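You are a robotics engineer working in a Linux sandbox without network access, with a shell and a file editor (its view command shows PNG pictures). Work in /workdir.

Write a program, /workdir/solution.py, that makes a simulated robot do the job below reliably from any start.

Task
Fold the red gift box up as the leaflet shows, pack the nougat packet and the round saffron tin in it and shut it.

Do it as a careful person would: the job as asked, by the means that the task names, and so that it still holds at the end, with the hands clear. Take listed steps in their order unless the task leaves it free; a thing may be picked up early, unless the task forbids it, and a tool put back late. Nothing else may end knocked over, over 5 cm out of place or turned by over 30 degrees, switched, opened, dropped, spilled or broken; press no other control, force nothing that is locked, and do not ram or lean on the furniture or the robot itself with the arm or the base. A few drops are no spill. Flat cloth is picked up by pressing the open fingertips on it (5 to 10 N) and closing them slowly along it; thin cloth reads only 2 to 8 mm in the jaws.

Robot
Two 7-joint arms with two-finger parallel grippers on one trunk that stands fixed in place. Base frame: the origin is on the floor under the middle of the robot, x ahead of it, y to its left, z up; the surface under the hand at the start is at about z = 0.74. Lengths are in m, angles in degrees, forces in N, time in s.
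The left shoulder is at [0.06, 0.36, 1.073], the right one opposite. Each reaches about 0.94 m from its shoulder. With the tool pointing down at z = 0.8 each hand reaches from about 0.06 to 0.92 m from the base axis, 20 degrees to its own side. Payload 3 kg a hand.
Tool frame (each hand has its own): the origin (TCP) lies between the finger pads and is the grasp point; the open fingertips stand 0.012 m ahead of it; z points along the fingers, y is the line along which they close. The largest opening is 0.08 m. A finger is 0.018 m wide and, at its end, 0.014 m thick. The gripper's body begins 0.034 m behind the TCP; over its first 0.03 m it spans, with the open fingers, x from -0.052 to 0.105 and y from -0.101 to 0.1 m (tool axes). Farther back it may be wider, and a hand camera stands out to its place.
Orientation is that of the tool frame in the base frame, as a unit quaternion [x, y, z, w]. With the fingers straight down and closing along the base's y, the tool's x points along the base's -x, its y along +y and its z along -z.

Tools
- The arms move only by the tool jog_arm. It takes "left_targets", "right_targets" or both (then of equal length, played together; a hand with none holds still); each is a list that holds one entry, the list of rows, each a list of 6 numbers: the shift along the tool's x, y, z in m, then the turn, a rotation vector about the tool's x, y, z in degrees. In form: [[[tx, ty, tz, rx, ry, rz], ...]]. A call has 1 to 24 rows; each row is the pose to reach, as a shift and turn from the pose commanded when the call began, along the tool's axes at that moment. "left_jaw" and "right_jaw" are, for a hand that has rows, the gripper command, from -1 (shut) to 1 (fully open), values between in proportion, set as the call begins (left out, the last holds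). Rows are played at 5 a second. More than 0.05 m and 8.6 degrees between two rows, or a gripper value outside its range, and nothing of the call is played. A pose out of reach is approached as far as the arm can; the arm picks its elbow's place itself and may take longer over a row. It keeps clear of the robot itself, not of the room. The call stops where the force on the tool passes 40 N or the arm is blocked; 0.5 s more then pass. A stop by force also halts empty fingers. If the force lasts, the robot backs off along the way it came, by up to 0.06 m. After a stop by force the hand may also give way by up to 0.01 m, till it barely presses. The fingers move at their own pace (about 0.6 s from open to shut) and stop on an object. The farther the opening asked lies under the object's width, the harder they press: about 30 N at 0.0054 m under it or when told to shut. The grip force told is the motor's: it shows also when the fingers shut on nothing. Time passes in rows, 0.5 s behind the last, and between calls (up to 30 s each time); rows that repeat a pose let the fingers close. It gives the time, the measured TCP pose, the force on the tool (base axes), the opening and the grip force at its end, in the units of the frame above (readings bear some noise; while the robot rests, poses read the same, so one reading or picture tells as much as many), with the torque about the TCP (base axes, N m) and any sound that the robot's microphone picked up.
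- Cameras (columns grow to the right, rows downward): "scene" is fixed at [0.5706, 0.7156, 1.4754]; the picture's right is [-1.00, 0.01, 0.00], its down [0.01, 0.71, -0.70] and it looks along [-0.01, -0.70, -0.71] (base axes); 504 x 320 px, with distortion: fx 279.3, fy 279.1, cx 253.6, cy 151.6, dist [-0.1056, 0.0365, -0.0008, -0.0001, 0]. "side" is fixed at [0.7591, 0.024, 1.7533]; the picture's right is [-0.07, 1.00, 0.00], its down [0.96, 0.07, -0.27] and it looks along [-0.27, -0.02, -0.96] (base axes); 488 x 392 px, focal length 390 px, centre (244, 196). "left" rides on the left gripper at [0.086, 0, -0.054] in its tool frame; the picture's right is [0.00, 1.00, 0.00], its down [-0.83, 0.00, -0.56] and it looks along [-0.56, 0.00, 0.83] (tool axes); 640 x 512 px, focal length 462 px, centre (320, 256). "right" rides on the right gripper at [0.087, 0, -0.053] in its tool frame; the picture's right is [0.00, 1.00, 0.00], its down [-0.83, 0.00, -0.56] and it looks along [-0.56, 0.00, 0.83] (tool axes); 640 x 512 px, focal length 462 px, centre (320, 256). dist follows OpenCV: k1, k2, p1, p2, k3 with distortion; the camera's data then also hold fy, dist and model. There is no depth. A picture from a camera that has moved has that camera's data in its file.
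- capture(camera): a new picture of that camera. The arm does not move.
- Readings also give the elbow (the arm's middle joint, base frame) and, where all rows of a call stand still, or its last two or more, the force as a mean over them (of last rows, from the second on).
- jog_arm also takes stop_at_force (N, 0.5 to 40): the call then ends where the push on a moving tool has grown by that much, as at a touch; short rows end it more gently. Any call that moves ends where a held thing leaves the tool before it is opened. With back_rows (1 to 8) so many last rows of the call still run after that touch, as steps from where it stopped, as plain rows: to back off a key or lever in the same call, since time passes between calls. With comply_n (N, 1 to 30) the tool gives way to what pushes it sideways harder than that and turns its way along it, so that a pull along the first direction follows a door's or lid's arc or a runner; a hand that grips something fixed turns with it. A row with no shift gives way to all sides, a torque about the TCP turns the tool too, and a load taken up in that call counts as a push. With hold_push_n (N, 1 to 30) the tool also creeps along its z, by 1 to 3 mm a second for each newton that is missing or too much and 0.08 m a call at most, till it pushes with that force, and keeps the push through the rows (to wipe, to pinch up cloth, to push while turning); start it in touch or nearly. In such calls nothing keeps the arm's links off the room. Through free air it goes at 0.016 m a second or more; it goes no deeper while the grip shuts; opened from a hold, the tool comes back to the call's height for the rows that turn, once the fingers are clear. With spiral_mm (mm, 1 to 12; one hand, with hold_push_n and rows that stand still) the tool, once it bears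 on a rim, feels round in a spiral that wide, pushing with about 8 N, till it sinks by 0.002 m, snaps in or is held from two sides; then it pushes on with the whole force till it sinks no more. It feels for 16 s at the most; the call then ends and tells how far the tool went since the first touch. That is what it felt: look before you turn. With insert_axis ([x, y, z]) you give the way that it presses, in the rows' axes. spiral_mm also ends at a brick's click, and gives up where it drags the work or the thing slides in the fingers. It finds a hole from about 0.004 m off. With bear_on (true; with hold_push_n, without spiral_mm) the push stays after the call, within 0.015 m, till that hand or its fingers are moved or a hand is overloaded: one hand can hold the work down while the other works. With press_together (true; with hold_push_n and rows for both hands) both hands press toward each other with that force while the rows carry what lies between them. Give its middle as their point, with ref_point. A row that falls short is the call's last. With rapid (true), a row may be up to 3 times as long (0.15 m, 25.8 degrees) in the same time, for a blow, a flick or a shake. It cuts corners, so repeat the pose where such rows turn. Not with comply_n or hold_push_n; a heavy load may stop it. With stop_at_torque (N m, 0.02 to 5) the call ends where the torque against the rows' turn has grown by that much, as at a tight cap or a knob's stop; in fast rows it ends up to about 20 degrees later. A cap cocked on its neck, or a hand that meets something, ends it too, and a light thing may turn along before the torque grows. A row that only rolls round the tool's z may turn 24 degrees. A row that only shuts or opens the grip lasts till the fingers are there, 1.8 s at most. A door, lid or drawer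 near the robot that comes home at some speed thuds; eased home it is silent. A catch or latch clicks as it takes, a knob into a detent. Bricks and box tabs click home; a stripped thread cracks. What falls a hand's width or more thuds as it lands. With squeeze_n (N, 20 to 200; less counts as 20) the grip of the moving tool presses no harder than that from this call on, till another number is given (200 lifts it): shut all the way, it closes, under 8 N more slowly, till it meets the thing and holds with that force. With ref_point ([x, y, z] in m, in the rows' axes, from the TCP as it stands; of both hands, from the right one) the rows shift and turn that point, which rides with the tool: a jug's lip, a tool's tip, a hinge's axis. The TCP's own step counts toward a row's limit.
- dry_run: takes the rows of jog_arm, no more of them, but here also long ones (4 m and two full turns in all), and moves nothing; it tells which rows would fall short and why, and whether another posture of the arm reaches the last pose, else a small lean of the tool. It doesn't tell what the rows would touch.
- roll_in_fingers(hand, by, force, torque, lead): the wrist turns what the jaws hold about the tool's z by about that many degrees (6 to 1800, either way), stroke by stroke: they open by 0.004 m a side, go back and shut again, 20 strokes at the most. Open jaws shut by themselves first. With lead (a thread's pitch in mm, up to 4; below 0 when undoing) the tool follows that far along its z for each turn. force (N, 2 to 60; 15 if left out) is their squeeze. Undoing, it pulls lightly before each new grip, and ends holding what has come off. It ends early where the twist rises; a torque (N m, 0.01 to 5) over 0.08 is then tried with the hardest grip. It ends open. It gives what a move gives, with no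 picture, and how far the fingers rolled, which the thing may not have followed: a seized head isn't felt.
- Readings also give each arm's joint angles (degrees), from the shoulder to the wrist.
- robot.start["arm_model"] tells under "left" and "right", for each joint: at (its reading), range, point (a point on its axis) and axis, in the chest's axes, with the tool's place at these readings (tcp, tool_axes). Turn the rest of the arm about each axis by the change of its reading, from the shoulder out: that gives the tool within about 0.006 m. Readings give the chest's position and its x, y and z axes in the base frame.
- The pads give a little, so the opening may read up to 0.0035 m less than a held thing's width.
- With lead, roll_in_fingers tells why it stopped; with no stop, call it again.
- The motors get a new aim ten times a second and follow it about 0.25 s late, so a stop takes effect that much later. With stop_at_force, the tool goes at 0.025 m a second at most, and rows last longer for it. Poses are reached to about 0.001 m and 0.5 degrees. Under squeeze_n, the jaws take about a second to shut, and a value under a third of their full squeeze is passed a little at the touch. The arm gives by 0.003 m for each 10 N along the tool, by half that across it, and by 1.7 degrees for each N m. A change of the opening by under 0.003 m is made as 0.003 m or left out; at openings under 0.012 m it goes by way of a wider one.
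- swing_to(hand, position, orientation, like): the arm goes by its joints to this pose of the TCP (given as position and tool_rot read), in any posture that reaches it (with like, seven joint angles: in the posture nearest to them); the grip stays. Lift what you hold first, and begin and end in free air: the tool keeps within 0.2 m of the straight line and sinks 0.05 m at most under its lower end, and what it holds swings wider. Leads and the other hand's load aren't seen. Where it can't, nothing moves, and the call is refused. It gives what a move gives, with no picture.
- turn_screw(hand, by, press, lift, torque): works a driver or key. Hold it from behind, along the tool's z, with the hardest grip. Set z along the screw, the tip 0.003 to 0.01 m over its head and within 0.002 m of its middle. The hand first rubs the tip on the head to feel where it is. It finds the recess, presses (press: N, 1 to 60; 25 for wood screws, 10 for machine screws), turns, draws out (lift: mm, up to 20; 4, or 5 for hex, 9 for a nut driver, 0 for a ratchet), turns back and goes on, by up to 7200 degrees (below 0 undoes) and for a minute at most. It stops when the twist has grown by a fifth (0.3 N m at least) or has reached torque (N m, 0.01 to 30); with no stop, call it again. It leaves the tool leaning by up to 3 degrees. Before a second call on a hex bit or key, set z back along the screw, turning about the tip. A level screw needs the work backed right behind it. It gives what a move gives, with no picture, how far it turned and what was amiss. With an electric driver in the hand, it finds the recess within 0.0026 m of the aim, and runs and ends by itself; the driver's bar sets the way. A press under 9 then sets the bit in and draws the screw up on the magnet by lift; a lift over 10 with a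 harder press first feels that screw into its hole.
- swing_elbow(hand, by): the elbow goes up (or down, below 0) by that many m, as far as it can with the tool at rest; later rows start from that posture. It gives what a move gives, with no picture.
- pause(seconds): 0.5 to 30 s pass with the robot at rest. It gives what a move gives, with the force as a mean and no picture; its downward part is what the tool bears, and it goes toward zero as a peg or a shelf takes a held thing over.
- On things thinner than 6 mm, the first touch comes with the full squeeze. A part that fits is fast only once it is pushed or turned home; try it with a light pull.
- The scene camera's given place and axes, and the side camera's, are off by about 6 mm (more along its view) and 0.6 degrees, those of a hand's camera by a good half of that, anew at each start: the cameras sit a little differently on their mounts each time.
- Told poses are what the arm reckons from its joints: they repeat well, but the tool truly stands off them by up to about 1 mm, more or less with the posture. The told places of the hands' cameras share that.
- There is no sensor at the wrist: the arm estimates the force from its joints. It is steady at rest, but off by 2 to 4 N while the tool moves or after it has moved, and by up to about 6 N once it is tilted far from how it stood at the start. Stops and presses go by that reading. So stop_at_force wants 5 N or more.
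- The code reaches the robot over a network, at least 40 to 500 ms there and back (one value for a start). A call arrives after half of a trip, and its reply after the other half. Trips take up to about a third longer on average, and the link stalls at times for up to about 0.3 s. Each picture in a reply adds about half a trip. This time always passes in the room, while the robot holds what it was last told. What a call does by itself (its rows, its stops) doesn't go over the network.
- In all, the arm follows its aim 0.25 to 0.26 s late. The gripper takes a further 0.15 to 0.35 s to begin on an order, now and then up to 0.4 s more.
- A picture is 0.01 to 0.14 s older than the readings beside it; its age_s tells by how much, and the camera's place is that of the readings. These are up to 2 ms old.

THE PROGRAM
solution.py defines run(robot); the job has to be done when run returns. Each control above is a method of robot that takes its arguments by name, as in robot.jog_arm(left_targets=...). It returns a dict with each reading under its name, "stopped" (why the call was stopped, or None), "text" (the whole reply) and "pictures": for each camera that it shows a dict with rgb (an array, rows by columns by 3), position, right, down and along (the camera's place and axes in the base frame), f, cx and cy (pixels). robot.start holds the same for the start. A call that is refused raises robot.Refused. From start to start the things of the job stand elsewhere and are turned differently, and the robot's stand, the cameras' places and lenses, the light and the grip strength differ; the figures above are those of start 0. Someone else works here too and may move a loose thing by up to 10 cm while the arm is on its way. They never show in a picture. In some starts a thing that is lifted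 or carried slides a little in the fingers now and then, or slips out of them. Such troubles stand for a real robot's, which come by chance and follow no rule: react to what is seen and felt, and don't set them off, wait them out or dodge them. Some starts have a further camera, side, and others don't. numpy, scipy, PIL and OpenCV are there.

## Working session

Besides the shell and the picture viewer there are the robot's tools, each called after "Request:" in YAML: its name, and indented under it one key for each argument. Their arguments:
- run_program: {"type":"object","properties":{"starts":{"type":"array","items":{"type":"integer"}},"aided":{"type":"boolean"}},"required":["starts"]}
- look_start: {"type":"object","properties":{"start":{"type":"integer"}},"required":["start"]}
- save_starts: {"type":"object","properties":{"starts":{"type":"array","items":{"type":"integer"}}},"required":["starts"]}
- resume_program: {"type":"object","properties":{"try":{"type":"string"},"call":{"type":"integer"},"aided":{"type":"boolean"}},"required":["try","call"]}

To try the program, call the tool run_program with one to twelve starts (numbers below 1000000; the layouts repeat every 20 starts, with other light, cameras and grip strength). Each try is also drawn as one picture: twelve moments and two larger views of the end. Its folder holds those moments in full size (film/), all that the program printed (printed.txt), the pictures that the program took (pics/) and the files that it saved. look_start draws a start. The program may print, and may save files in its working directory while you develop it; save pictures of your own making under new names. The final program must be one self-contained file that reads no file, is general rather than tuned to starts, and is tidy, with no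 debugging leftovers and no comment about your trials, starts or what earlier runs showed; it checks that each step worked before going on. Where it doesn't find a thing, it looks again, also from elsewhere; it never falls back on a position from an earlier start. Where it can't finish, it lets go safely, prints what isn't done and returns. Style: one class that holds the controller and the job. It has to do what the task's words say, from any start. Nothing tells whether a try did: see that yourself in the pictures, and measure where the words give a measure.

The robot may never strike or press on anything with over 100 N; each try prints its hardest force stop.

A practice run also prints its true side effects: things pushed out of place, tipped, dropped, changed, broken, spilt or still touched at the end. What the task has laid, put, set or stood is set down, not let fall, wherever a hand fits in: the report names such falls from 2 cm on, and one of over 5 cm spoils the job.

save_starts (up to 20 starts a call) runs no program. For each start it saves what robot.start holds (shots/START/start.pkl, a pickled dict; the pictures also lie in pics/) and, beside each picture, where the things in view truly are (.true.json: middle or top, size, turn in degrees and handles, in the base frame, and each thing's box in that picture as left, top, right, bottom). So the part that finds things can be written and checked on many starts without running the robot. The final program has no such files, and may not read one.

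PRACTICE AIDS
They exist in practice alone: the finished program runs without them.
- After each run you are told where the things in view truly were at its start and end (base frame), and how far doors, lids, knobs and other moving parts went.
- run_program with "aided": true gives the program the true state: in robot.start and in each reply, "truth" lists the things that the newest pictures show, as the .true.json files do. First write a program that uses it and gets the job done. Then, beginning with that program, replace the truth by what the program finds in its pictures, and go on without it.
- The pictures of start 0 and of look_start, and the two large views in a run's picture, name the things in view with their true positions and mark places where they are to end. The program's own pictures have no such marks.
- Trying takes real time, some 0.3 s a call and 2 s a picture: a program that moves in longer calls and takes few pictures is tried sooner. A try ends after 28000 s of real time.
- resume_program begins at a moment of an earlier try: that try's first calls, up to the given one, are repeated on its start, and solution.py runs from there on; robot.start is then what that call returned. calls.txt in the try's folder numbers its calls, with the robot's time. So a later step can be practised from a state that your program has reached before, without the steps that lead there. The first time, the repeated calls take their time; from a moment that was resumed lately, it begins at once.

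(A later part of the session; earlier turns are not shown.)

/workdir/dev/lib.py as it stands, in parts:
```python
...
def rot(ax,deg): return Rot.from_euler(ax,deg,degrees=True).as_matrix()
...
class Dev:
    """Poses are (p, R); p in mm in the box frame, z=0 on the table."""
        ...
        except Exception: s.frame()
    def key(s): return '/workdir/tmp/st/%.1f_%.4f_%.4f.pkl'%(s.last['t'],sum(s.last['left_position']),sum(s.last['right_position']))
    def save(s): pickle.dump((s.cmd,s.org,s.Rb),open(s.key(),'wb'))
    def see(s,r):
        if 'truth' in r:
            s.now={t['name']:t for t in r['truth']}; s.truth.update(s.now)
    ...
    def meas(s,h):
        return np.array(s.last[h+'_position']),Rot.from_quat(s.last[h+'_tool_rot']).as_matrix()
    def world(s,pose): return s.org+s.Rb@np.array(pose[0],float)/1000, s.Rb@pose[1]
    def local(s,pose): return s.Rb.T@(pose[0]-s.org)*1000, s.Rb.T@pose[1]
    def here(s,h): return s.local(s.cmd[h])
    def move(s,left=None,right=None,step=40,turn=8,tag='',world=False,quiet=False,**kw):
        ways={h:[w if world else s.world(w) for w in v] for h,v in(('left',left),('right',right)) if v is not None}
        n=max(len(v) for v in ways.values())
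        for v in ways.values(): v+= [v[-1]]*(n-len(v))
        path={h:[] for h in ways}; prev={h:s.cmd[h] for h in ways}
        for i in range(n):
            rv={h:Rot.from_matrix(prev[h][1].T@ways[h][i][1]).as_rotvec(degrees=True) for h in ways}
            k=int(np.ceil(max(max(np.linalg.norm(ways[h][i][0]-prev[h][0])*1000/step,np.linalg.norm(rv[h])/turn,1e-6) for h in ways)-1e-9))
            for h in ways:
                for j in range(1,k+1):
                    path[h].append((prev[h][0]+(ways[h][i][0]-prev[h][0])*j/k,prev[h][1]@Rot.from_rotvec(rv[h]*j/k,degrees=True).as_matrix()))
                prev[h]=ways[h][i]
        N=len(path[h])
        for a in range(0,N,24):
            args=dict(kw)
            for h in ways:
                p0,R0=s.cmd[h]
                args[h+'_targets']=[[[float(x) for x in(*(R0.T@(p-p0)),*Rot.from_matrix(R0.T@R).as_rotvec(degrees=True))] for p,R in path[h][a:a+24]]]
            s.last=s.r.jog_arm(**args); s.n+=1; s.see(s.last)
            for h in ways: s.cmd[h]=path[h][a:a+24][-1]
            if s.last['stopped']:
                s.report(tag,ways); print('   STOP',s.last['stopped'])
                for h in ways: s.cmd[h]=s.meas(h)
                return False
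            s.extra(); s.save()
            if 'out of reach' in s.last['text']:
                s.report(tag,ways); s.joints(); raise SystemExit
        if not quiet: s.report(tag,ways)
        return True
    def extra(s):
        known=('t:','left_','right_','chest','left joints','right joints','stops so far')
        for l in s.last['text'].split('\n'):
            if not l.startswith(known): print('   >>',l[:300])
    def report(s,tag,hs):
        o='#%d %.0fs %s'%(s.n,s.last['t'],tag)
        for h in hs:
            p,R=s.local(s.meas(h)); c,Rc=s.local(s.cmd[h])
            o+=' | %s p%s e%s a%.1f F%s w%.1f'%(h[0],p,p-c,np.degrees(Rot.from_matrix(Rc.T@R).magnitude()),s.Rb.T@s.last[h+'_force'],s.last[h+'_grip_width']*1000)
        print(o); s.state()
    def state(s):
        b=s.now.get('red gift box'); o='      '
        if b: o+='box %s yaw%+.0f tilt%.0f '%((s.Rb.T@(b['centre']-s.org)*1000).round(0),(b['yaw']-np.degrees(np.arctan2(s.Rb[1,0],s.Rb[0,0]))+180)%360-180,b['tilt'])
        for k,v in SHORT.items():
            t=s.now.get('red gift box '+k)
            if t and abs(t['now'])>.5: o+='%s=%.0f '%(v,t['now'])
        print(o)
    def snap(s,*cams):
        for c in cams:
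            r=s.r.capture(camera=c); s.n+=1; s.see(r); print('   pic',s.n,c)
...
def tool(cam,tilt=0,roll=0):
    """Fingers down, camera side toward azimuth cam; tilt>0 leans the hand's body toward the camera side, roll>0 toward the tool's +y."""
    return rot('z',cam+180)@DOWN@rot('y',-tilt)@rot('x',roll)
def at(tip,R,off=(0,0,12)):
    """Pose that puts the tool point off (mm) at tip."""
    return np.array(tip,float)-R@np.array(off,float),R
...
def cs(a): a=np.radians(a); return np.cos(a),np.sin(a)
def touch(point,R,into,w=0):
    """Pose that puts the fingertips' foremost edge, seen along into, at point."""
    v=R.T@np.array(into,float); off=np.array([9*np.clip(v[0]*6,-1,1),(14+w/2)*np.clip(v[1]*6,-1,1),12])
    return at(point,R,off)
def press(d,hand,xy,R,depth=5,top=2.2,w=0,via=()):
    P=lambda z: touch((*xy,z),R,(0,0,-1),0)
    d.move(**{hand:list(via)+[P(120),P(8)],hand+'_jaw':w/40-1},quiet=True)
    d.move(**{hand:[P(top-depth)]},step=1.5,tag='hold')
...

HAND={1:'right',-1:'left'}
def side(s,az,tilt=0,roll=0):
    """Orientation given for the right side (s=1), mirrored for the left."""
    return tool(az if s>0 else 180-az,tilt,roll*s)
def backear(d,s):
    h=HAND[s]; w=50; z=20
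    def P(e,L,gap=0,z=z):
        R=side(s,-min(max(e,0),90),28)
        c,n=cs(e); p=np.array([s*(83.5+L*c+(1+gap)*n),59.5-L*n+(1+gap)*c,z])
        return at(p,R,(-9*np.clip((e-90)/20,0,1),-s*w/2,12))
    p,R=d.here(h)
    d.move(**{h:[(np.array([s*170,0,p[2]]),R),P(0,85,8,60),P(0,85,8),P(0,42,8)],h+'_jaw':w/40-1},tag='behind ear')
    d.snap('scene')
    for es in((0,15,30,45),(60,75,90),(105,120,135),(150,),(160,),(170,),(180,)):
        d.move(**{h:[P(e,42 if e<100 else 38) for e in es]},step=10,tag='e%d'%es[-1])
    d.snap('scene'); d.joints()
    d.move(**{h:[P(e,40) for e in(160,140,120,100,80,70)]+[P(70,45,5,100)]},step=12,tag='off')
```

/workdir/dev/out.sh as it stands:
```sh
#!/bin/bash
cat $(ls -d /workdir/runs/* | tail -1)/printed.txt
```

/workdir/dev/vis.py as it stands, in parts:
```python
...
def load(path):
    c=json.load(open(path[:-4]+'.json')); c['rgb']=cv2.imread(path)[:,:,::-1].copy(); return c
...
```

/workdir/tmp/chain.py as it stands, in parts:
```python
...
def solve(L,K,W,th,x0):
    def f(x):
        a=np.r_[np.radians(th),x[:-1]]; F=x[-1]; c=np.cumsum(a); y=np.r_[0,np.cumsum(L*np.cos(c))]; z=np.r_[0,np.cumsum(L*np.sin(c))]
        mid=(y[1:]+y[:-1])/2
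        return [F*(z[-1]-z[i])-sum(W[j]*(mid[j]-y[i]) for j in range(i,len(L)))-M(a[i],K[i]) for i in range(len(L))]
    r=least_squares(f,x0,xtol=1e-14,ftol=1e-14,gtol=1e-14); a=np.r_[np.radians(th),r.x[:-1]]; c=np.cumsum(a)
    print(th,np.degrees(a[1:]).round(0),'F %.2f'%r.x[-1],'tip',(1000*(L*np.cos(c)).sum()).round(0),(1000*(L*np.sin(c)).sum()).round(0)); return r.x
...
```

```bash
cd /workdir; python3 - <<'E'
s=open('dev/lib.py').read()
s=s[:s.index('def backear')]
s=s.replace("s.last[h+'_grip_width']*1000)\n        print(o); s.state()","s.last[h+'_grip_width']*1000)+' q'+' '.join('%.0f'%q for q in s.last[h+'_joint angles'])\n        print(o); s.state()")
s=s.replace("' | %s p%s e%s a%.1f F%s w%.1f'%(h[0],p,p-c,np.degrees(Rot.from_matrix(Rc.T@R).magnitude()),s.Rb.T@s.last[h+'_force'],","' | %s p%s e%s F%s w%.1f'%(h[0],p.round(0).astype(int),p-c,(s.Rb.T@s.last[h+'_force']).round(0).astype(int),")
s+='''def frontwall(d):
    x=-25; R=tool(180)
    E=lambda y,z: at((x,y,z),R,(0,14,12))
    d.move(left=[E(-60,260),E(-124,150),E(-124,6)],left_jaw=-1,quiet=True)
    d.move(left=[E(-124,-1)],step=1.5,quiet=True); z0=d.local(d.meas('left'))[0][2]-12
    d.move(left=[E(-124,z0-2),E(-114,z0-2)],step=2,tag='edge'); z0-=1
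    A=lambda a,r: E(-56-r*cs(a)[0],z0+r*cs(a)[1])
    d.move(left=[A(a,58) for a in(3,6,10,15,20,30)],tag='lift')
    d.move(left=[A(a,57) for a in(40,50,60,70,80,90)],tag='up')
    d.move(left=[A(a,r) for a,r in((100,54),(110,51),(120,48),(130,46),(140,45),(147,45))],tag='over')
    d.move(left=[A(a,r) for a,r in((130,46),(110,51),(90,54),(70,56),(60,70))]+[E(-95,90)],tag='off')
def frontear(d,s):
    h=HAND[s]; R=side(s,0); z=23
    def P(e,L,gap=0,z=z,w=50):
        c,n=cs(e); p=np.array([s*(83.5+L*c+(1+gap)*n),-59+L*n-(1+gap)*c,z])
        return at(p,R,(-9*np.clip(n*3,-1,1),-s*(w/2+7+7*np.clip(c*3,-1,1)),12))
    d.move(**{h:[P(0,38,10,90),P(0,38,10)],h+'_jaw':.25},tag='before ear')
    d.move(**{h:[P(e,38) for e in range(0,136,15)]},step=10,tag='swept')
    pinch=at((s*47,-50,z),R)
    d.move(**{h:[pinch]*3,h+'_jaw':14/40-1},step=10,tag='pinch')
    d.move(**{h:[P(e,38) for e in(135,120,105,90,75)]+[P(75,40,5,90)],h+'_jaw':.25},step=12,tag='off')
def backear(d,s):
    h=HAND[s]; w=50; z=28
    def P(e,L,gap=0,z=z):
        t=min(max(e,0),90); R=side(s,-t,np.interp(e,(0,20,70),(28,26,12)))
        c,n=cs(e); p=np.array([s*(83.5+L*c+(1+gap)*n),59.5-L*n+(1+gap)*c,z])
        return at(p,R,(-9*np.clip((e-90)/20,0,1),-s*w/2,12))
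    d.move(**{h:[P(0,85,8,90),P(0,85,8),P(0,42,8)],h+'_jaw':w/40-1},tag='behind ear')
    for es in((0,15,30,45),(60,75,90),(105,120,135),(150,160),(170,),(180,)):
        d.move(**{h:[P(e,42 if e<100 else 38) for e in es]},step=10,tag='e%d'%es[-1])
    d.move(**{h:[P(e,40) for e in(160,140,120,100,80,70)]+[P(70,45,5,100)]},step=12,tag='off')
'''
open('dev/lib.py','w').write(s)
E
cat > solution.py <<'E'
import sys; sys.path.insert(0,'/workdir')
from dev.lib import *
def run(robot):
    d=Dev(robot); frontwall(d); frontear(d,-1); backear(d,-1); d.snap('scene','side')
E
sed -n 25,28p runs/024_start13/calls.txt
```

```text
25 70.8 s jog_arm
26 74.6 s jog_arm
27 77.2 s jog_arm
28 81.8 s jog_arm
```

Request:
resume_program:
  try: "024_start13"
  call: 27
  aided: true

```text
start 13: the program ran to its end; ended at 129 s after 21 calls; force stops 1, the hardest at 40 N; side effects: gift box right inner is still touched; picture: runs/025_start13/film.png
truly, at the start (base frame, m): red gift box middle [0.472, 0.203, 0.741], turned -7.0 degrees; nougat packet middle [0.494, -0.176, 0.759], turned 118.0 degrees; red gift box inside top [0.473, 0.207, 0.742], turned -7.0 degrees; round saffron tin middle [0.576, -0.125, 0.758], turned 130.0 degrees; gift board middle [0.532, -0.152, 0.744], turned 122.0 degrees; red gift box back wall middle [0.483, 0.29, 0.741], turned to -0.0 degrees (shut 90.0, open 0.0); red gift box lid middle [0.494, 0.375, 0.741], turned to 0.0 degrees (shut 90.0, open 0.0); red gift box right back ear middle [0.59, 0.274, 0.741], turned to 0.0 degrees (shut 90.0, open 0.0); red gift box left back ear middle [0.376, 0.302, 0.741], turned to 0.0 degrees (shut 90.0, open 0.0); red gift box right lid wing middle [0.595, 0.363, 0.741],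 turned to 0.0 degrees (shut 90.0, open 0.0); red gift box right outer wall middle [0.588, 0.188, 0.741], turned to -0.0 degrees (shut 90.0, open 0.0); red gift box left lid wing middle [0.395, 0.389, 0.741], turned to 0.0 degrees (shut 90.0, open 0.0); red gift box right front ear middle [0.568, 0.105, 0.741], turned to -0.0 degrees (shut 90.0, open 0.0); red gift box left outer wall middle [0.356, 0.218, 0.741], turned to -0.0 degrees (shut 90.0, open 0.0); red gift box right wall top middle [0.621, 0.184, 0.741], turned to 0.0 degrees (shut 90.0, open 0.0); red gift box tuck flap middle [0.505, 0.457, 0.741], turned to -0.0 degrees (shut 90.0, open 0.0)
truly, at the end (base frame, m): red gift box middle [0.482, 0.273, 0.741], turned -68.0 degrees; nougat packet middle [0.494, -0.176, 0.759], turned 118.0 degrees; red gift box inside top [0.486, 0.275, 0.742], turned -68.0 degrees; round saffron tin middle [0.576, -0.125, 0.758], turned 130.0 degrees; red gift box right wall top middle [0.54, 0.134, 0.741], turned to -0.1 degrees (shut 90.0, open 0.0); red gift box right inner wall middle [0.552, 0.104, 0.741], turned to 0.1 degrees (shut 90.0, open 0.0); red gift box right outer wall middle [0.527, 0.165, 0.741], turned to -0.0 degrees (shut 90.0, open 0.0); red gift box right back ear middle [0.584, 0.198, 0.769], turned to -1.3 degrees (shut 90.0, open 0.0); red gift box left lid wing middle [0.521, 0.398, 0.856], turned to -0.3 degrees (shut 90.0, open 0.0); red gift box right front ear middle [0.445, 0.141, 0.741], turned to 0.1 degrees (shut 90.0, open 0.0); red gift box left back ear middle [0.5, 0.398, 0.769], turned to 0.8 degrees (shut 90.0, open 0.0); red gift box left outer wall middle [0.438, 0.381, 0.741], turned to 0.2 degrees (shut 90.0, open 0.0);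 red gift box left wall top middle [0.425, 0.412, 0.741], turned to 0.1 degrees (shut 90.0, open 0.0); red gift box lid middle [0.559, 0.305, 0.854], turned to 7.5 degrees (shut 90.0, open 0.0); red gift box left front ear middle [0.362, 0.341, 0.742], turned to 1.2 degrees (shut 90.0, open 0.0); red gift box left inner wall middle [0.412, 0.442, 0.742], turned to 0.0 degrees (shut 90.0, open 0.0)
truly, parts that move: red gift box back wall turns from 90 (shut) to 0 (open) degrees: -0 at the start, -0 to 146.4 on the way, 73 at the end; red gift box lid turns from 90 (shut) to 0 (open) degrees: 0 at the start, 0 to 23.5 on the way, 7.5 at the end; red gift box right back ear turns from 90 (shut) to 0 (open) degrees: 0 at the start, -9.2 to 0 on the way, -1.3 at the end; red gift box left back ear turns from 90 (shut) to 0 (open) degrees: 0 at the start, -1.4 to 4.9 on the way, 0.8 at the end; red gift box right lid wing turns from 90 (shut) to 0 (open) degrees: 0 at the start, 0 to 0.1 on the way, 0.1 at the end; red gift box right outer wall turns from 90 (shut) to 0 (open) degrees: -0 at the start, -7.4 to -0 on the way, -0 at the end; red gift box left lid wing turns from 90 (shut) to 0 (open) degrees: 0 at the start, -0.3 to 0.2 on the way, -0.3 at the end; red gift box right front ear turns from 90 (shut) to 0 (open) degrees: -0 at the start, -0 to 0.1 on the way, 0.1 at the end
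 -24 -121   39] e[ 0.8 -0.8 -1.1] F[-1 -1 -1] w0.0 q48 12 -14 166 48 4 -80
      box [1. 3. 1.] yaw-1 tilt0 B=78 LFe=1 LBe=-1 RBe=-1 
#5 90s up | l p[-25 -71  68] e[-0.  -0.7 -0.5] F[-1  1  0] w0.0 q57 7 -37 164 24 11 -67
      box [1. 3. 1.] yaw-1 tilt0 B=78 lid=8 LFe=1 RBe=-1 
#6 92s over | l p[-25 -33  35] e[ 0.3 -0.6 -1. ] F[0 2 0] w0.0 q44 18 -23 155 43 10 -86
      box [1. 3. 1.] yaw-1 tilt0 B=78 lid=8 LFe=1 LBe=-1 RBe=-1 
#7 95s off | l p[ -25 -110  102] e[-0.1 -0.8 -0.5] F[ 2  1 -2] w0.0 q63 -9 -52 170 -26 17 -29
      box [1. 3. 1.] yaw-1 tilt0 B=78 lid=8 LFe=1 RBe=-1 
#8 99s before ear | l p[-121 -109   34] e[ 0.  -0.3 -1. ] F[-1  2  1] w49.6 q-72 -52 110 168 100 48 -122
      box [-0.  7.  1.] yaw-1 tilt0 B=78 LFe=1 RBe=-1 
#9 103s swept | l p[-66 -57  35] e[ 0.5 -0.4  0. ] F[0 2 0] w49.6 q-79 -55 110 157 93 50 -115
      box [-0.  7.  1.] yaw-1 tilt0 B=78 LFe=1 LBe=-1 RBe=-1 
#10 105s pinch | l p[-46 -51  35] e[ 0.6 -1.1  0. ] F[-1  1  0] w19.7 q-79 -55 111 154 91 50 -113
      box [-0.  7.  1.] yaw-1 tilt0 B=78 LFe=1 LBe=-1 RBe=-1 
#11 109s off | l p[-108  -61  102] e[ 0.5 -1.7  0. ] F[ 1  1 -2] w49.6 q-68 -53 91 165 80 54 -115
      box [-0.  7.  1.] yaw-1 tilt0 LFe=1 RBe=-1 
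#12 111s behind ear | l p[-132   44   39] e[-0.8  0.   0.7] F[-2  1 -1] w49.9 q-122 -43 114 148 97 63 -152
      box [13.  9.  1.] yaw-3 tilt0 LFe=1 LBe=5 RBe=-1 
#13 114s e45 | l p[-98  10  39] e[ 0.5 -0.5 -0.1] F[ 3  0 -1] w49.6 q-104 -38 118 154 116 34 -108
      box [13.  8.  1.] yaw-3 tilt0 B=77 LFe=1 LBe=1 RBe=-1 
#14 116s e90 | l p[-60  14  40] e[-0.2 -0.6 -0.1] F[0 0 0] w49.6 q-106 -36 129 149 93 17 -36
      box [13.  8.  1.] yaw-3 tilt0 B=77 LFe=1 LBe=1 RBe=-1 
#15 118s e135 | l p[-33  20  37] e[-0.4 -0.7 -0.6] F[ 0 -1 -1] w49.6 q-105 -38 130 146 89 18 -30
      box [13.  8.  1.] yaw-3 tilt0 B=77 lid=8 LBe=1 RBe=-1 
#16 120s e160 | l p[-23  34  38] e[ 0.3 -0.4 -0.3] F[-1  0 -2] w49.6 q-117 -32 140 145 79 11 -25
      box [13.  8.  1.] yaw-3 tilt0 B=77 lid=8 LBe=1 RBe=-1 
#17 121s e170 | l p[-21  40  37] e[ 0.2 -0.7 -0.4] F[-1  0  0] w49.6 q-117 -33 139 144 78 12 -24
      box [13.  8.  1.] yaw-3 tilt0 B=77 lid=8 LBe=1 RBe=-1 
#18 122s e180 | l p[-20  47  38] e[ 0.3 -0.6 -0.1] F[-1  0  1] w49.6 q-118 -34 139 143 78 12 -24
      box [13.  8.  1.] yaw-3 tilt0 B=73 lid=8 LBe=1 RBe=-1 
#19 127s off | l p[-81   7 112] e[ 0.5 -1.4 -0.2] F[1 2 1] w49.6 q-90 -9 103 163 51 6 -31
      box [13.  8.  1.] yaw-3 tilt0 lid=8 LFe=1 LBe=1 RBe=-1 
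   pic 20 scene
   pic 21 side
```

```bash
cd /workdir; dev/out.sh | head -14 | cut -c1-220
```

```text
#3 86s edge | l p[ -26 -136   13] e[-0.6 -7.7  2.3] F[ 1 -1  0] w0.0 q31 19 7 162 70 -2 -98
      box [0. 0. 1.] yaw+0 tilt0 B=79 lid=8 LFe=1 RBe=-1 
   STOP stopped in row 5 (left hand): the force on the tool passed its limit at 40 N (the readings are from after the stop); the commanded pose is now the measured one
#4 88s lift | l p[ -24 -121   39] e[ 0.8 -0.8 -1.1] F[-1 -1 -1] w0.0 q48 12 -14 166 48 4 -80
      box [1. 3. 1.] yaw-1 tilt0 B=78 LFe=1 LBe=-1 RBe=-1 
#5 90s up | l p[-25 -71  68] e[-0.  -0.7 -0.5] F[-1  1  0] w0.0 q57 7 -37 164 24 11 -67
      box [1. 3. 1.] yaw-1 tilt0 B=78 lid=8 LFe=1 RBe=-1 
#6 92s over | l p[-25 -33  35] e[ 0.3 -0.6 -1. ] F[0 2 0] w0.0 q44 18 -23 155 43 10 -86
      box [1. 3. 1.] yaw-1 tilt0 B=78 lid=8 LFe=1 LBe=-1 RBe=-1 
#7 95s off | l p[ -25 -110  102] e[-0.1 -0.8 -0.5] F[ 2  1 -2] w0.0 q63 -9 -52 170 -26 17 -29
      box [1. 3. 1.] yaw-1 tilt0 B=78 lid=8 LFe=1 RBe=-1 
#8 99s before ear | l p[-121 -109   34] e[ 0.  -0.3 -1. ] F[-1  2  1] w49.6 q-72 -52 110 168 100 48 -122
      box [-0.  7.  1.] yaw-1 tilt0 B=78 LFe=1 RBe=-1 
#9 103s swept | l p[-66 -57  35] e[ 0.5 -0.4  0. ] F[0 2 0] w49.6 q-79 -55 110 157 93 50 -115
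```

```bash
cd /workdir; cat > dev/kin.py <<'E'
import numpy as np,pickle
from scipy.spatial.transform import Rotation as Rot
M=pickle.load(open('/workdir/shots/0/start.pkl','rb'))['arm_model']; CH=np.array([0,0,1.0732])
def rv(a,t):
    K=np.array([[0,-a[2],a[1]],[a[2],0,-a[0]],[-a[1],a[0],0]]); return np.eye(3)+np.sin(t)*K+(1-np.cos(t))*K@K
def fk(h,q):
    m=M[h]; R=np.eye(3); t=np.zeros(3); P=[];A=[];Rs=[]
    for i in range(7):
        p=R@m['point'][i]+t; a=R@m['axis'][i]; a/=np.linalg.norm(a); P.append(p+CH); A.append(a)
        Q=rv(a,np.radians(q[i]-m['at'][i])); R=Q@R; t=Q@(t-p)+p
    p=R@m['tcp']+t+CH; T=R@np.array(m['tool_axes']).T
    J=np.array([np.r_[np.cross(A[i],p-P[i]),A[i]] for i in range(7)]).T
    return p,T,J,np.array(P),np.array(A)
def step(h,q,pose,it=6):
    q=np.array(q,float)
    for _ in range(it):
        p,T,J,_,_=fk(h,q); e=np.r_[pose[0]-p,Rot.from_matrix(pose[1]@T.T).as_rotvec()]
        if np.abs(e).max()<2e-4: break
        d=J.T@np.linalg.solve(J@J.T+1e-5*np.eye(6),e); q+=np.degrees(d*min(1,.3/np.abs(d).max()))
    return q,np.abs(e).max()
def sigma(h,q):
    J=fk(h,q)[2].copy(); J[3:]*=.25; return np.linalg.svd(J,compute_uv=False)[-1]
def margin(h,q):
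    r=np.array(M[h]['range']); return min((q-r[:,0]).min(),(r[:,1]-q).min())
def dense(poses,ds=.015,da=5):
    out=[poses[0]]
    for a,b in zip(poses,poses[1:]):
        w=Rot.from_matrix(a[1].T@b[1]).as_rotvec(); k=int(max(np.linalg.norm(b[0]-a[0])/ds,np.degrees(np.linalg.norm(w))/da))+1
        out+=[(a[0]+(b[0]-a[0])*j/k,a[1]@Rot.from_rotvec(w*j/k).as_matrix()) for j in range(1,k+1)]
    return out
def follow(h,q,poses):
    Q=[]
    for P in dense([fk(h,q)[:2]]+poses): q,e=step(h,q,P); Q.append(q if e<3e-3 else q*np.nan)
    return np.array(Q)
def swivel(h,q,deg):
    pose=fk(h,q)[:2]
    for _ in range(int(abs(deg)/3)):
        p,T,J,P,A=fk(h,q); n=np.linalg.svd(J)[2][-1]; u=P[4]-P[0]; u/=np.linalg.norm(u)
        ve=sum(n[i]*np.cross(A[i],P[3]-P[i]) for i in range(3)); r=P[3]-P[0]; r-=u*(r@u); w=np.cross(r,ve)@u/(r@r)
        q,_=step(h,q+np.clip(n*3*np.sign(deg)/w,-15,15),pose)
    return q
E
cat > tmp/k1.py <<'E'
import sys; sys.path.insert(0,'.')
from dev.kin import *; from dev.lib import *
np.set_printoptions(precision=0,suppress=True)
org=np.array([.47,.28,.74]); Rb=rot('z',-66)
W=lambda P:(org+Rb@P[0]/1000,Rb@P[1])
R=tool(180)
E=lambda y,z: W(at((-25,y,z),R,(0,14,12)))
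q=np.array([48,12,-14,166,48,4,-80.])
print(fk('left',q)[0],fk('left',q)[1][:,2])
print('real [57 7 -37 164 24 11 -67], [44 18 -23 155 43 10 -86], [63 -9 -52 170 -26 17 -29]')
for path in([E(-100,40),E(-57,57)],[E(-19,25)],[E(-57,57),E(-85,62),E(-95,90)]):
    Q=follow('left',q,path); q=Q[-1]; print(q,'%.3f'%sigma('left',q))
for d in(.30,.35,.42,.5,.6,.7,.75,.78):
    q=follow('left',np.array(M['left']['at']),[(np.array([.06+d,.36,.76]),DOWN)])[-1]
    print(d,q,'%.3f'%sigma('left',q),' | '.join('%d: %.3f'%(s,sigma('left',swivel('left',q,s))) for s in(-30,-45,-60,-75)), swivel('left',q,-60), fk('left',swivel('left',q,-60))[3][3]*100)
E
python3 tmp/k1.py
```

```text
[0. 0. 1.] [-0.  0. -1.]
real [57 7 -37 164 24 11 -67], [44 18 -23 155 43 10 -86], [63 -9 -52 170 -26 17 -29]
[ 58.   7. -37. 164.  24.  11. -68.] 0.030
[ 43.  18. -23. 156.  42.  10. -86.] 0.043
[ 64.  -9. -53. 170. -26.  17. -30.] 0.047
0.3 [ -0.  15.   0. 170.   1.  -5.  -1.] 0.042 -30: 0.047 | -45: 0.071 | -60: 0.094 | -75: 0.114 [-93.  51.  65. 160. -98.  45.  62.] [ 12.  63. 125.]
0.35 [  0.  18.  -0. 162.   1.   1.  -1.] 0.047 -30: 0.060 | -45: 0.085 | -60: 0.108 | -75: 0.127 [-89.  57.  66. 153. -94.  50.  59.] [ 14.  64. 122.]
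0.42 [  0.  22.  -0. 150.   1.   8.  -1.] 0.063 -30: 0.073 | -45: 0.094 | -60: 0.115 | -75: 0.134 [-80.  60.  65. 142. -88.  52.  55.] [ 19.  63. 120.]
0.5 [  0.  29.  -0. 135.   0.  17.  -0.] 0.085 -30: 0.090 | -45: 0.105 | -60: 0.120 | -75: 0.135 [-69.  63.  63. 128. -81.  53.  49.] [ 23.  61. 119.]
0.6 [  0.  38.  -0. 114.   0.  28.  -0.] 0.116 -30: 0.108 | -45: 0.112 | -60: 0.120 | -75: 0.128 [-56.  67.  60. 108. -74.  56.  41.] [ 29.  58. 116.]
0.7 [-0. 52.  0. 88. -0. 41.  0.] 0.100 -30: 0.098 | -45: 0.099 | -60: 0.102 | -75: 0.105 [-42.  73.  57.  83. -66.  61.  30.] [ 34.  52. 112.]
0.75 [-0. 61.  0. 69. -0. 49.  0.] 0.076 -30: 0.076 | -45: 0.077 | -60: 0.078 | -75: 0.080 [-32.  77.  55.  66. -62.  65.  23.] [ 37.  47. 110.]
0.78 [-0. 69.  0. 53. -0. 57.  0.] 0.050 -30: 0.050 | -45: 0.050 | -60: 0.051 | -75: 0.051 [-24.  82.  52.  50. -58.  68.  17.] [ 38.  43. 107.]
```

```bash
cd /workdir; python3 - <<'E'
s=open('dev/lib.py').read()
s=s[:s.index('def press(')]
s+='''HAND={1:'right',-1:'left'}
def side(s,az,tilt=0,roll=0):
    """Orientation given for the right side (s=1), mirrored for the left."""
    return tool(az if s>0 else 180-az,tilt,roll*s)
def swing(d,h,pose,like):
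    p,R=d.world(pose)
    d.last=d.r.swing_to(hand=h,position=[float(x) for x in p],orientation=[float(x) for x in Rot.from_matrix(R).as_quat()],like=list(like)); d.n+=1; d.see(d.last)
    d.cmd[h]=(p,R); d.extra(); d.save(); d.report('swing',[h])
'''
open('dev/lib.py','w').write(s)
E
cat > dev/fake.py <<'E'
import numpy as np
from dev.kin import *
def capsules(h,q):
    p,T,J,P,A=fk(h,q); z=T[:,2]; w=P[4]; f=A[4]*np.sign(A[4]@(w-P[3])); b=A[5]*(-1 if h=='left' else 1)
    C=[(P[0],P[2],.07),(P[3]-.05*A[3],P[3]+.05*A[3],.065),(w-.38*f,w-.24*f,.06),(w-.24*f+.03*b,w-.1*f+.08*b,.04),(w-.1*f+.08*b,w+.08*b,.052),(w,p-.207*z,.058),(p-.245*z,p-.12*z,.05),
       (p-.07*z-.07*T[:,1],p-.07*z+.07*T[:,1],.04),(p-.07*z,p-.06*z+.09*T[:,0],.028)]
    return np.array([np.r_[a+(b-a)*t,r] for a,b,r in C for t in np.linspace(0,1,5)])
def gap(ql,qr):
    a,b=capsules('left',ql),capsules('right',qr)
    return (np.linalg.norm(a[:,None,:3]-b[None,:,:3],axis=2)-a[:,None,3]-b[None,:,3]).min()
class Fake:
    """Kinematics only: tells the worst conditioning, joint margin and arm gap of each call."""
    def __init__(s,box=(.47,.28,-65)):
        s.q={h:np.array(M[h]['at']) for h in M}; s.c={h:fk(h,s.q[h])[:2] for h in M}; s.w={h:.08 for h in M}; s.t=0; s.box=box; s.start=s.reply(); s.worst=[]
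    def reply(s):
        r=dict(stopped=None,text='',t=s.t,truth=[dict(name='red gift box',centre=np.array([*s.box[:2],.741]),yaw=s.box[2],tilt=0)])
        for h in M: r.update({h+'_position':s.c[h][0],h+'_tool_rot':Rot.from_matrix(s.c[h][1]).as_quat(),h+'_force':np.zeros(3),h+'_grip_width':s.w[h],h+'_joint angles':s.q[h].round(1).tolist()})
        return r
    def jog_arm(s,**k):
        hs=[h for h in M if h+'_targets' in k]; c0=dict(s.c); sg=1;mg=999;gp=9;zl=9
        for i in range(len(k[hs[0]+'_targets'][0])):
            for h in hs:
                r=np.array(k[h+'_targets'][0][i]); s.c[h]=(c0[h][0]+c0[h][1]@r[:3],c0[h][1]@Rot.from_rotvec(r[3:],degrees=True).as_matrix())
                q=follow(h,s.q[h],[s.c[h]])[-1]
                if np.isnan(q[0]): print('!!! unreachable',h,s.c[h][0]); raise SystemExit
                s.q[h]=q; sg=min(sg,sigma(h,q)); mg=min(mg,margin(h,q)); c=capsules(h,q)[:30]; zl=min(zl,(c[:,2]-c[:,3]).min())
            gp=min(gp,gap(s.q['left'],s.q['right'])); s.t+=.2
        for h in hs:
            if h+'_jaw' in k: s.w[h]=(k[h+'_jaw']+1)*.04
        s.t+=.7; s.worst.append((sg,mg,gp,zl)); return s.reply()
    def swing_to(s,hand,position,orientation,like):
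        s.c[hand]=(np.array(position),Rot.from_quat(orientation).as_matrix()); s.q[hand]=follow(hand,np.array(like,float),[s.c[hand]])[-1]; s.t+=4; return s.reply()
    def capture(s,camera): return {}
    def pause(s,seconds): return s.reply()
    def tell(s,tag):
        w=np.array(s.worst).min(0); s.worst=[]
        print('%-14s t%.0f sigma %.3f margin %.0f gap %.0f low %.0f'%(tag,s.t,w[0],w[1],w[2]*1000,(w[3]-.74)*1000),*[np.round(s.q[h]).astype(int) for h in M],file=__import__('sys').stderr)
E
cat > dev/ops.py <<'E'
from dev.lib import *
LIKE={'left':[-60,45,55,140,-70,62,-30],'right':[20,40,20,95,-15,50,-60]}
def ready(d):
    for s in(-1,1): swing(d,HAND[s],at((s*200,0,200),side(s,0)),LIKE[HAND[s]])
def hold(d,s):
    h=HAND[s]; R=side(s,0,20); P=lambda z: touch((s*172,0,z),R,(0,0,-1),0)
    d.move(**{h:[at((s*190,0,110),R),P(8)],h+'_jaw':.5},quiet=True)
    d.move(**{h:[P(-5.5)]},step=1.5,tag='hold')
def unhold(d,s):
    h=HAND[s]; p,R=d.here(h); d.move(**{h:[(p+(0,0,15),R),(p+(s*30,0,110),R)]},quiet=True)
def edge(d,h,E,r,stop=90):
    """E(u,z): pose with the finger's outer face u from the hinge; r: flap length."""
    d.move(**{h:[E(r+8,6)],h+'_jaw':-1},quiet=True)
    d.move(**{h:[E(r+8,-1)]},step=1.5,quiet=True); z0=d.local(d.meas(h))[0][2]-12
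    d.move(**{h:[E(r+8,z0-2),E(r-2,z0-2)]},step=2,tag='edge'); z0-=1
    d.move(**{h:[E((r-2)*cs(a)[0],z0+(r-2)*cs(a)[1]) for a in(3,6,10,15,20,30,40,50,60,70,80,90) if a<=stop]},tag='lifted')
    return z0
def backwall(d):
    x=0; R=tool(180)
    E=lambda u,z: at((x,228+u,z),R,(0,-14,12))
    d.move(left=[E(61,100)],left_jaw=-1,quiet=True)
    edge(d,'left',E,53)
    G=lambda y,z: at((x,y,z),R)
    d.move(left=[G(275,40),G(298,30),G(298,62)],step=12,quiet=True)
    d.move(left=[G(262,62),G(262,28),G(250,28),G(238,30),G(226,30)],left_jaw=-.15,step=10,quiet=True)
    d.move(left=[G(226,30)]*4,left_jaw=-1,squeeze_n=20,tag='grip')
    def H(B,f):
        h=np.array([x,56+62*cs(B)[0]+110*cs(B+f)[0],1+62*cs(B)[1]+110*cs(B+f)[1]])
        return at(h,rot('x',np.clip(B-30,90,110)-90)@R,(0,0,12+22))
    d.move(left=[H(0,f) for f in(5,15,25)]+[H(B,25 if B<120 else 20) for B in range(10,141,10)]+[H(146,20)],step=25,tag='over')
    d.move(left=[H(B,20) for B in(140,130,120,110,100)]+[H(90,15),H(83,8)],step=25,quiet=True)
    p,Rr=d.here('left')
    d.move(left=[(p,Rr)]*3+[(p+(0,0,50),Rr)],left_jaw=0,tag='let go')
def frontwall(d):
    x=-25; R=tool(180)
    E=lambda u,z: at((x,-56-u,z),R,(0,14,12))
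    d.move(left=[E(20,250),E(68,150)],left_jaw=-1,quiet=True)
    z0=edge(d,'left',E,60)
    A=lambda a,r: E(r*cs(a)[0],z0+r*cs(a)[1])
    d.move(left=[A(a,r) for a,r in((100,54),(110,51),(120,48),(130,46),(140,45),(147,45))],tag='over')
    d.move(left=[A(a,r) for a,r in((130,46),(110,51),(90,54),(70,56),(60,70))]+[E(40,90)],tag='off')
def frontear(d,s):
    h=HAND[s]; R=side(s,0); z=23
    def P(e,L,gap=0,z=z,w=50):
        c,n=cs(e); p=np.array([s*(83.5+L*c+(1+gap)*n),-59+L*n-(1+gap)*c,z])
        return at(p,R,(-9*np.clip(n*3,-1,1),-s*(w/2+7+7*np.clip(c*3,-1,1)),12))
    d.move(**{h:[P(0,38,10,90),P(0,38,10)],h+'_jaw':.25},quiet=True)
    d.move(**{h:[P(e,38) for e in range(0,136,15)]},step=10,tag='swept')
    pinch=at((s*47,-50,z),R)
    d.move(**{h:[pinch]*3,h+'_jaw':14/40-1},step=10,tag='pinch')
    d.move(**{h:[P(e,38) for e in(135,120,105,90,75)]+[P(75,40,5,90)],h+'_jaw':.25},step=12,tag='off')
def backear(d,s):
    h=HAND[s]; w=50; z=28
    def P(e,L,gap=0,z=z):
        t=min(max(e,0),90); R=side(s,-t,np.interp(e,(0,20,70),(28,26,12)))
        c,n=cs(e); p=np.array([s*(83.5+L*c+(1+gap)*n),59.5-L*n+(1+gap)*c,z])
        return at(p,R,(-9*np.clip((e-90)/20,0,1),-s*w/2,12))
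    d.move(**{h:[at((s*190,-70,95),side(s,0,15)),P(0,95,8,70),P(0,85,8),P(0,42,8)],h+'_jaw':w/40-1},tag='behind ear')
    for es in((0,15,30,45,60,75,90),(105,120,135,150),(160,),(170,),(180,)):
        d.move(**{h:[P(e,42 if e<100 else 38) for e in es]},step=10,tag='e%d'%es[-1])
    d.move(**{h:[P(e,40) for e in(160,140,120,100,80,70)]+[P(70,45,5,100)]},step=12,tag='off')
E
cat > tmp/dry.py <<'E'
import sys,io,contextlib; sys.path.insert(0,'.')
from dev.ops import *; from dev.fake import *
Dev.save=lambda s:None
org=np.array([.47,.28,.74]); Rb=rot('z',-65)
for s,sws in((-1,(-45,-60,-75)),(1,(0,20,40))):
  h=HAND[s]; P=at((s*200,0,200),side(s,0)); q=follow(h,np.array(M[h]['at']),[(org+Rb@P[0]/1000,Rb@P[1])])[-1]
  for sw in sws: q2=swivel(h,q,sw); print(h,sw,q2.round(0),fk(h,q2)[3][3].round(2).tolist())
for sw in(-45,-60,-75):
  P=at((-200,0,200),side(-1,0)); LIKE['left']=swivel('left',follow('left',np.array(M['left']['at']),[(org+Rb@P[0]/1000,Rb@P[1])])[-1],sw)
  print(sw,flush=True)
  with contextlib.redirect_stdout(io.StringIO()):
    f=Fake(); d=Dev(f); ready(d); hold(d,1)
    for n,op in(('back',backwall),('front',frontwall),('LFe',lambda d:frontear(d,-1)),('LBe',lambda d:backear(d,-1))): op(d); f.tell(n)
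E
python3 tmp/dry.py
```

```text
left -45 [ 48. -61. -69. 159. -60.  70. -38.] [-0.06, 0.61, 1.25]
left -60 [ 53. -75. -73. 158. -68.  82. -33.] [-0.06, 0.65, 1.18]
left -75 [ 58. -89. -74. 157. -75.  95. -29.] [-0.04, 0.67, 1.1]
right 0 [ 24.  31.  22.  96. -13.  56. -64.] [0.25, -0.24, 1.31]
right 20 [  4.  39.  48.  95. -32.  61. -54.] [0.3, -0.28, 1.28]
right 40 [ -8.  53.  68.  93. -52.  71. -44.] [0.34, -0.32, 1.24]
-45
-60
-75back           t43 sigma 0.070 margin 9 gap 84 low 139 [ 91 -47 -78 135 -51  68 -21] [ 18  55  28  96  -5  29 -77]
front          t57 sigma 0.066 margin 5 gap 100 low 158 [ 90 -32 -88 165 -66  36  -1] [ 18  55  28  96  -5  29 -77]
LFe            t68 sigma 0.055 margin -0 gap 128 low 184 [ 70 -35 -88 166 -69  38 -18] [ 18  55  28  96  -5  29 -77]
LBe            t82 sigma 0.050 margin 1 gap 66 low 127 [ 78 -57 -95 158 -93  52  64] [ 18  55  28  96  -5  29 -77]
back           t43 sigma 0.106 margin 8 gap 84 low 139 [ 96 -65 -77 134 -63  81 -14] [ 18  55  28  96  -5  29 -77]
front          t57 sigma 0.112 margin 7 gap 100 low 158 [ 90 -61 -93 163 -83  61   6] [ 18  55  28  96  -5  29 -77]
LFe            t68 sigma 0.099 margin 1 gap 128 low 184 [ 71 -61 -92 164 -84  62 -12] [ 18  55  28  96  -5  29 -77]
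LBe            t82 sigma 0.095 margin 2 gap 66 low 128 [  75  -86  -95  159 -104   79   60] [ 18  55  28  96  -5  29 -77]
back           t43 sigma 0.106 margin 5 gap 84 low 139 [101 -80 -74 133 -72  95 -10] [ 18  55  28  96  -5  29 -77]
front          t57 sigma 0.115 margin 7 gap 100 low 158 [ 89 -81 -94 163 -92  80   7] [ 18  55  28  96  -5  29 -77]
LFe            t68 sigma 0.101 margin 1 gap 128 low 184 [ 70 -81 -94 164 -91  80 -11] [ 18  55  28  96  -5  29 -77]
LBe            t82 sigma 0.105 margin -17 gap 66 low 68 [  72 -109  -97  160 -113   98   55] [ 18  55  28  96  -5  29 -77]
```

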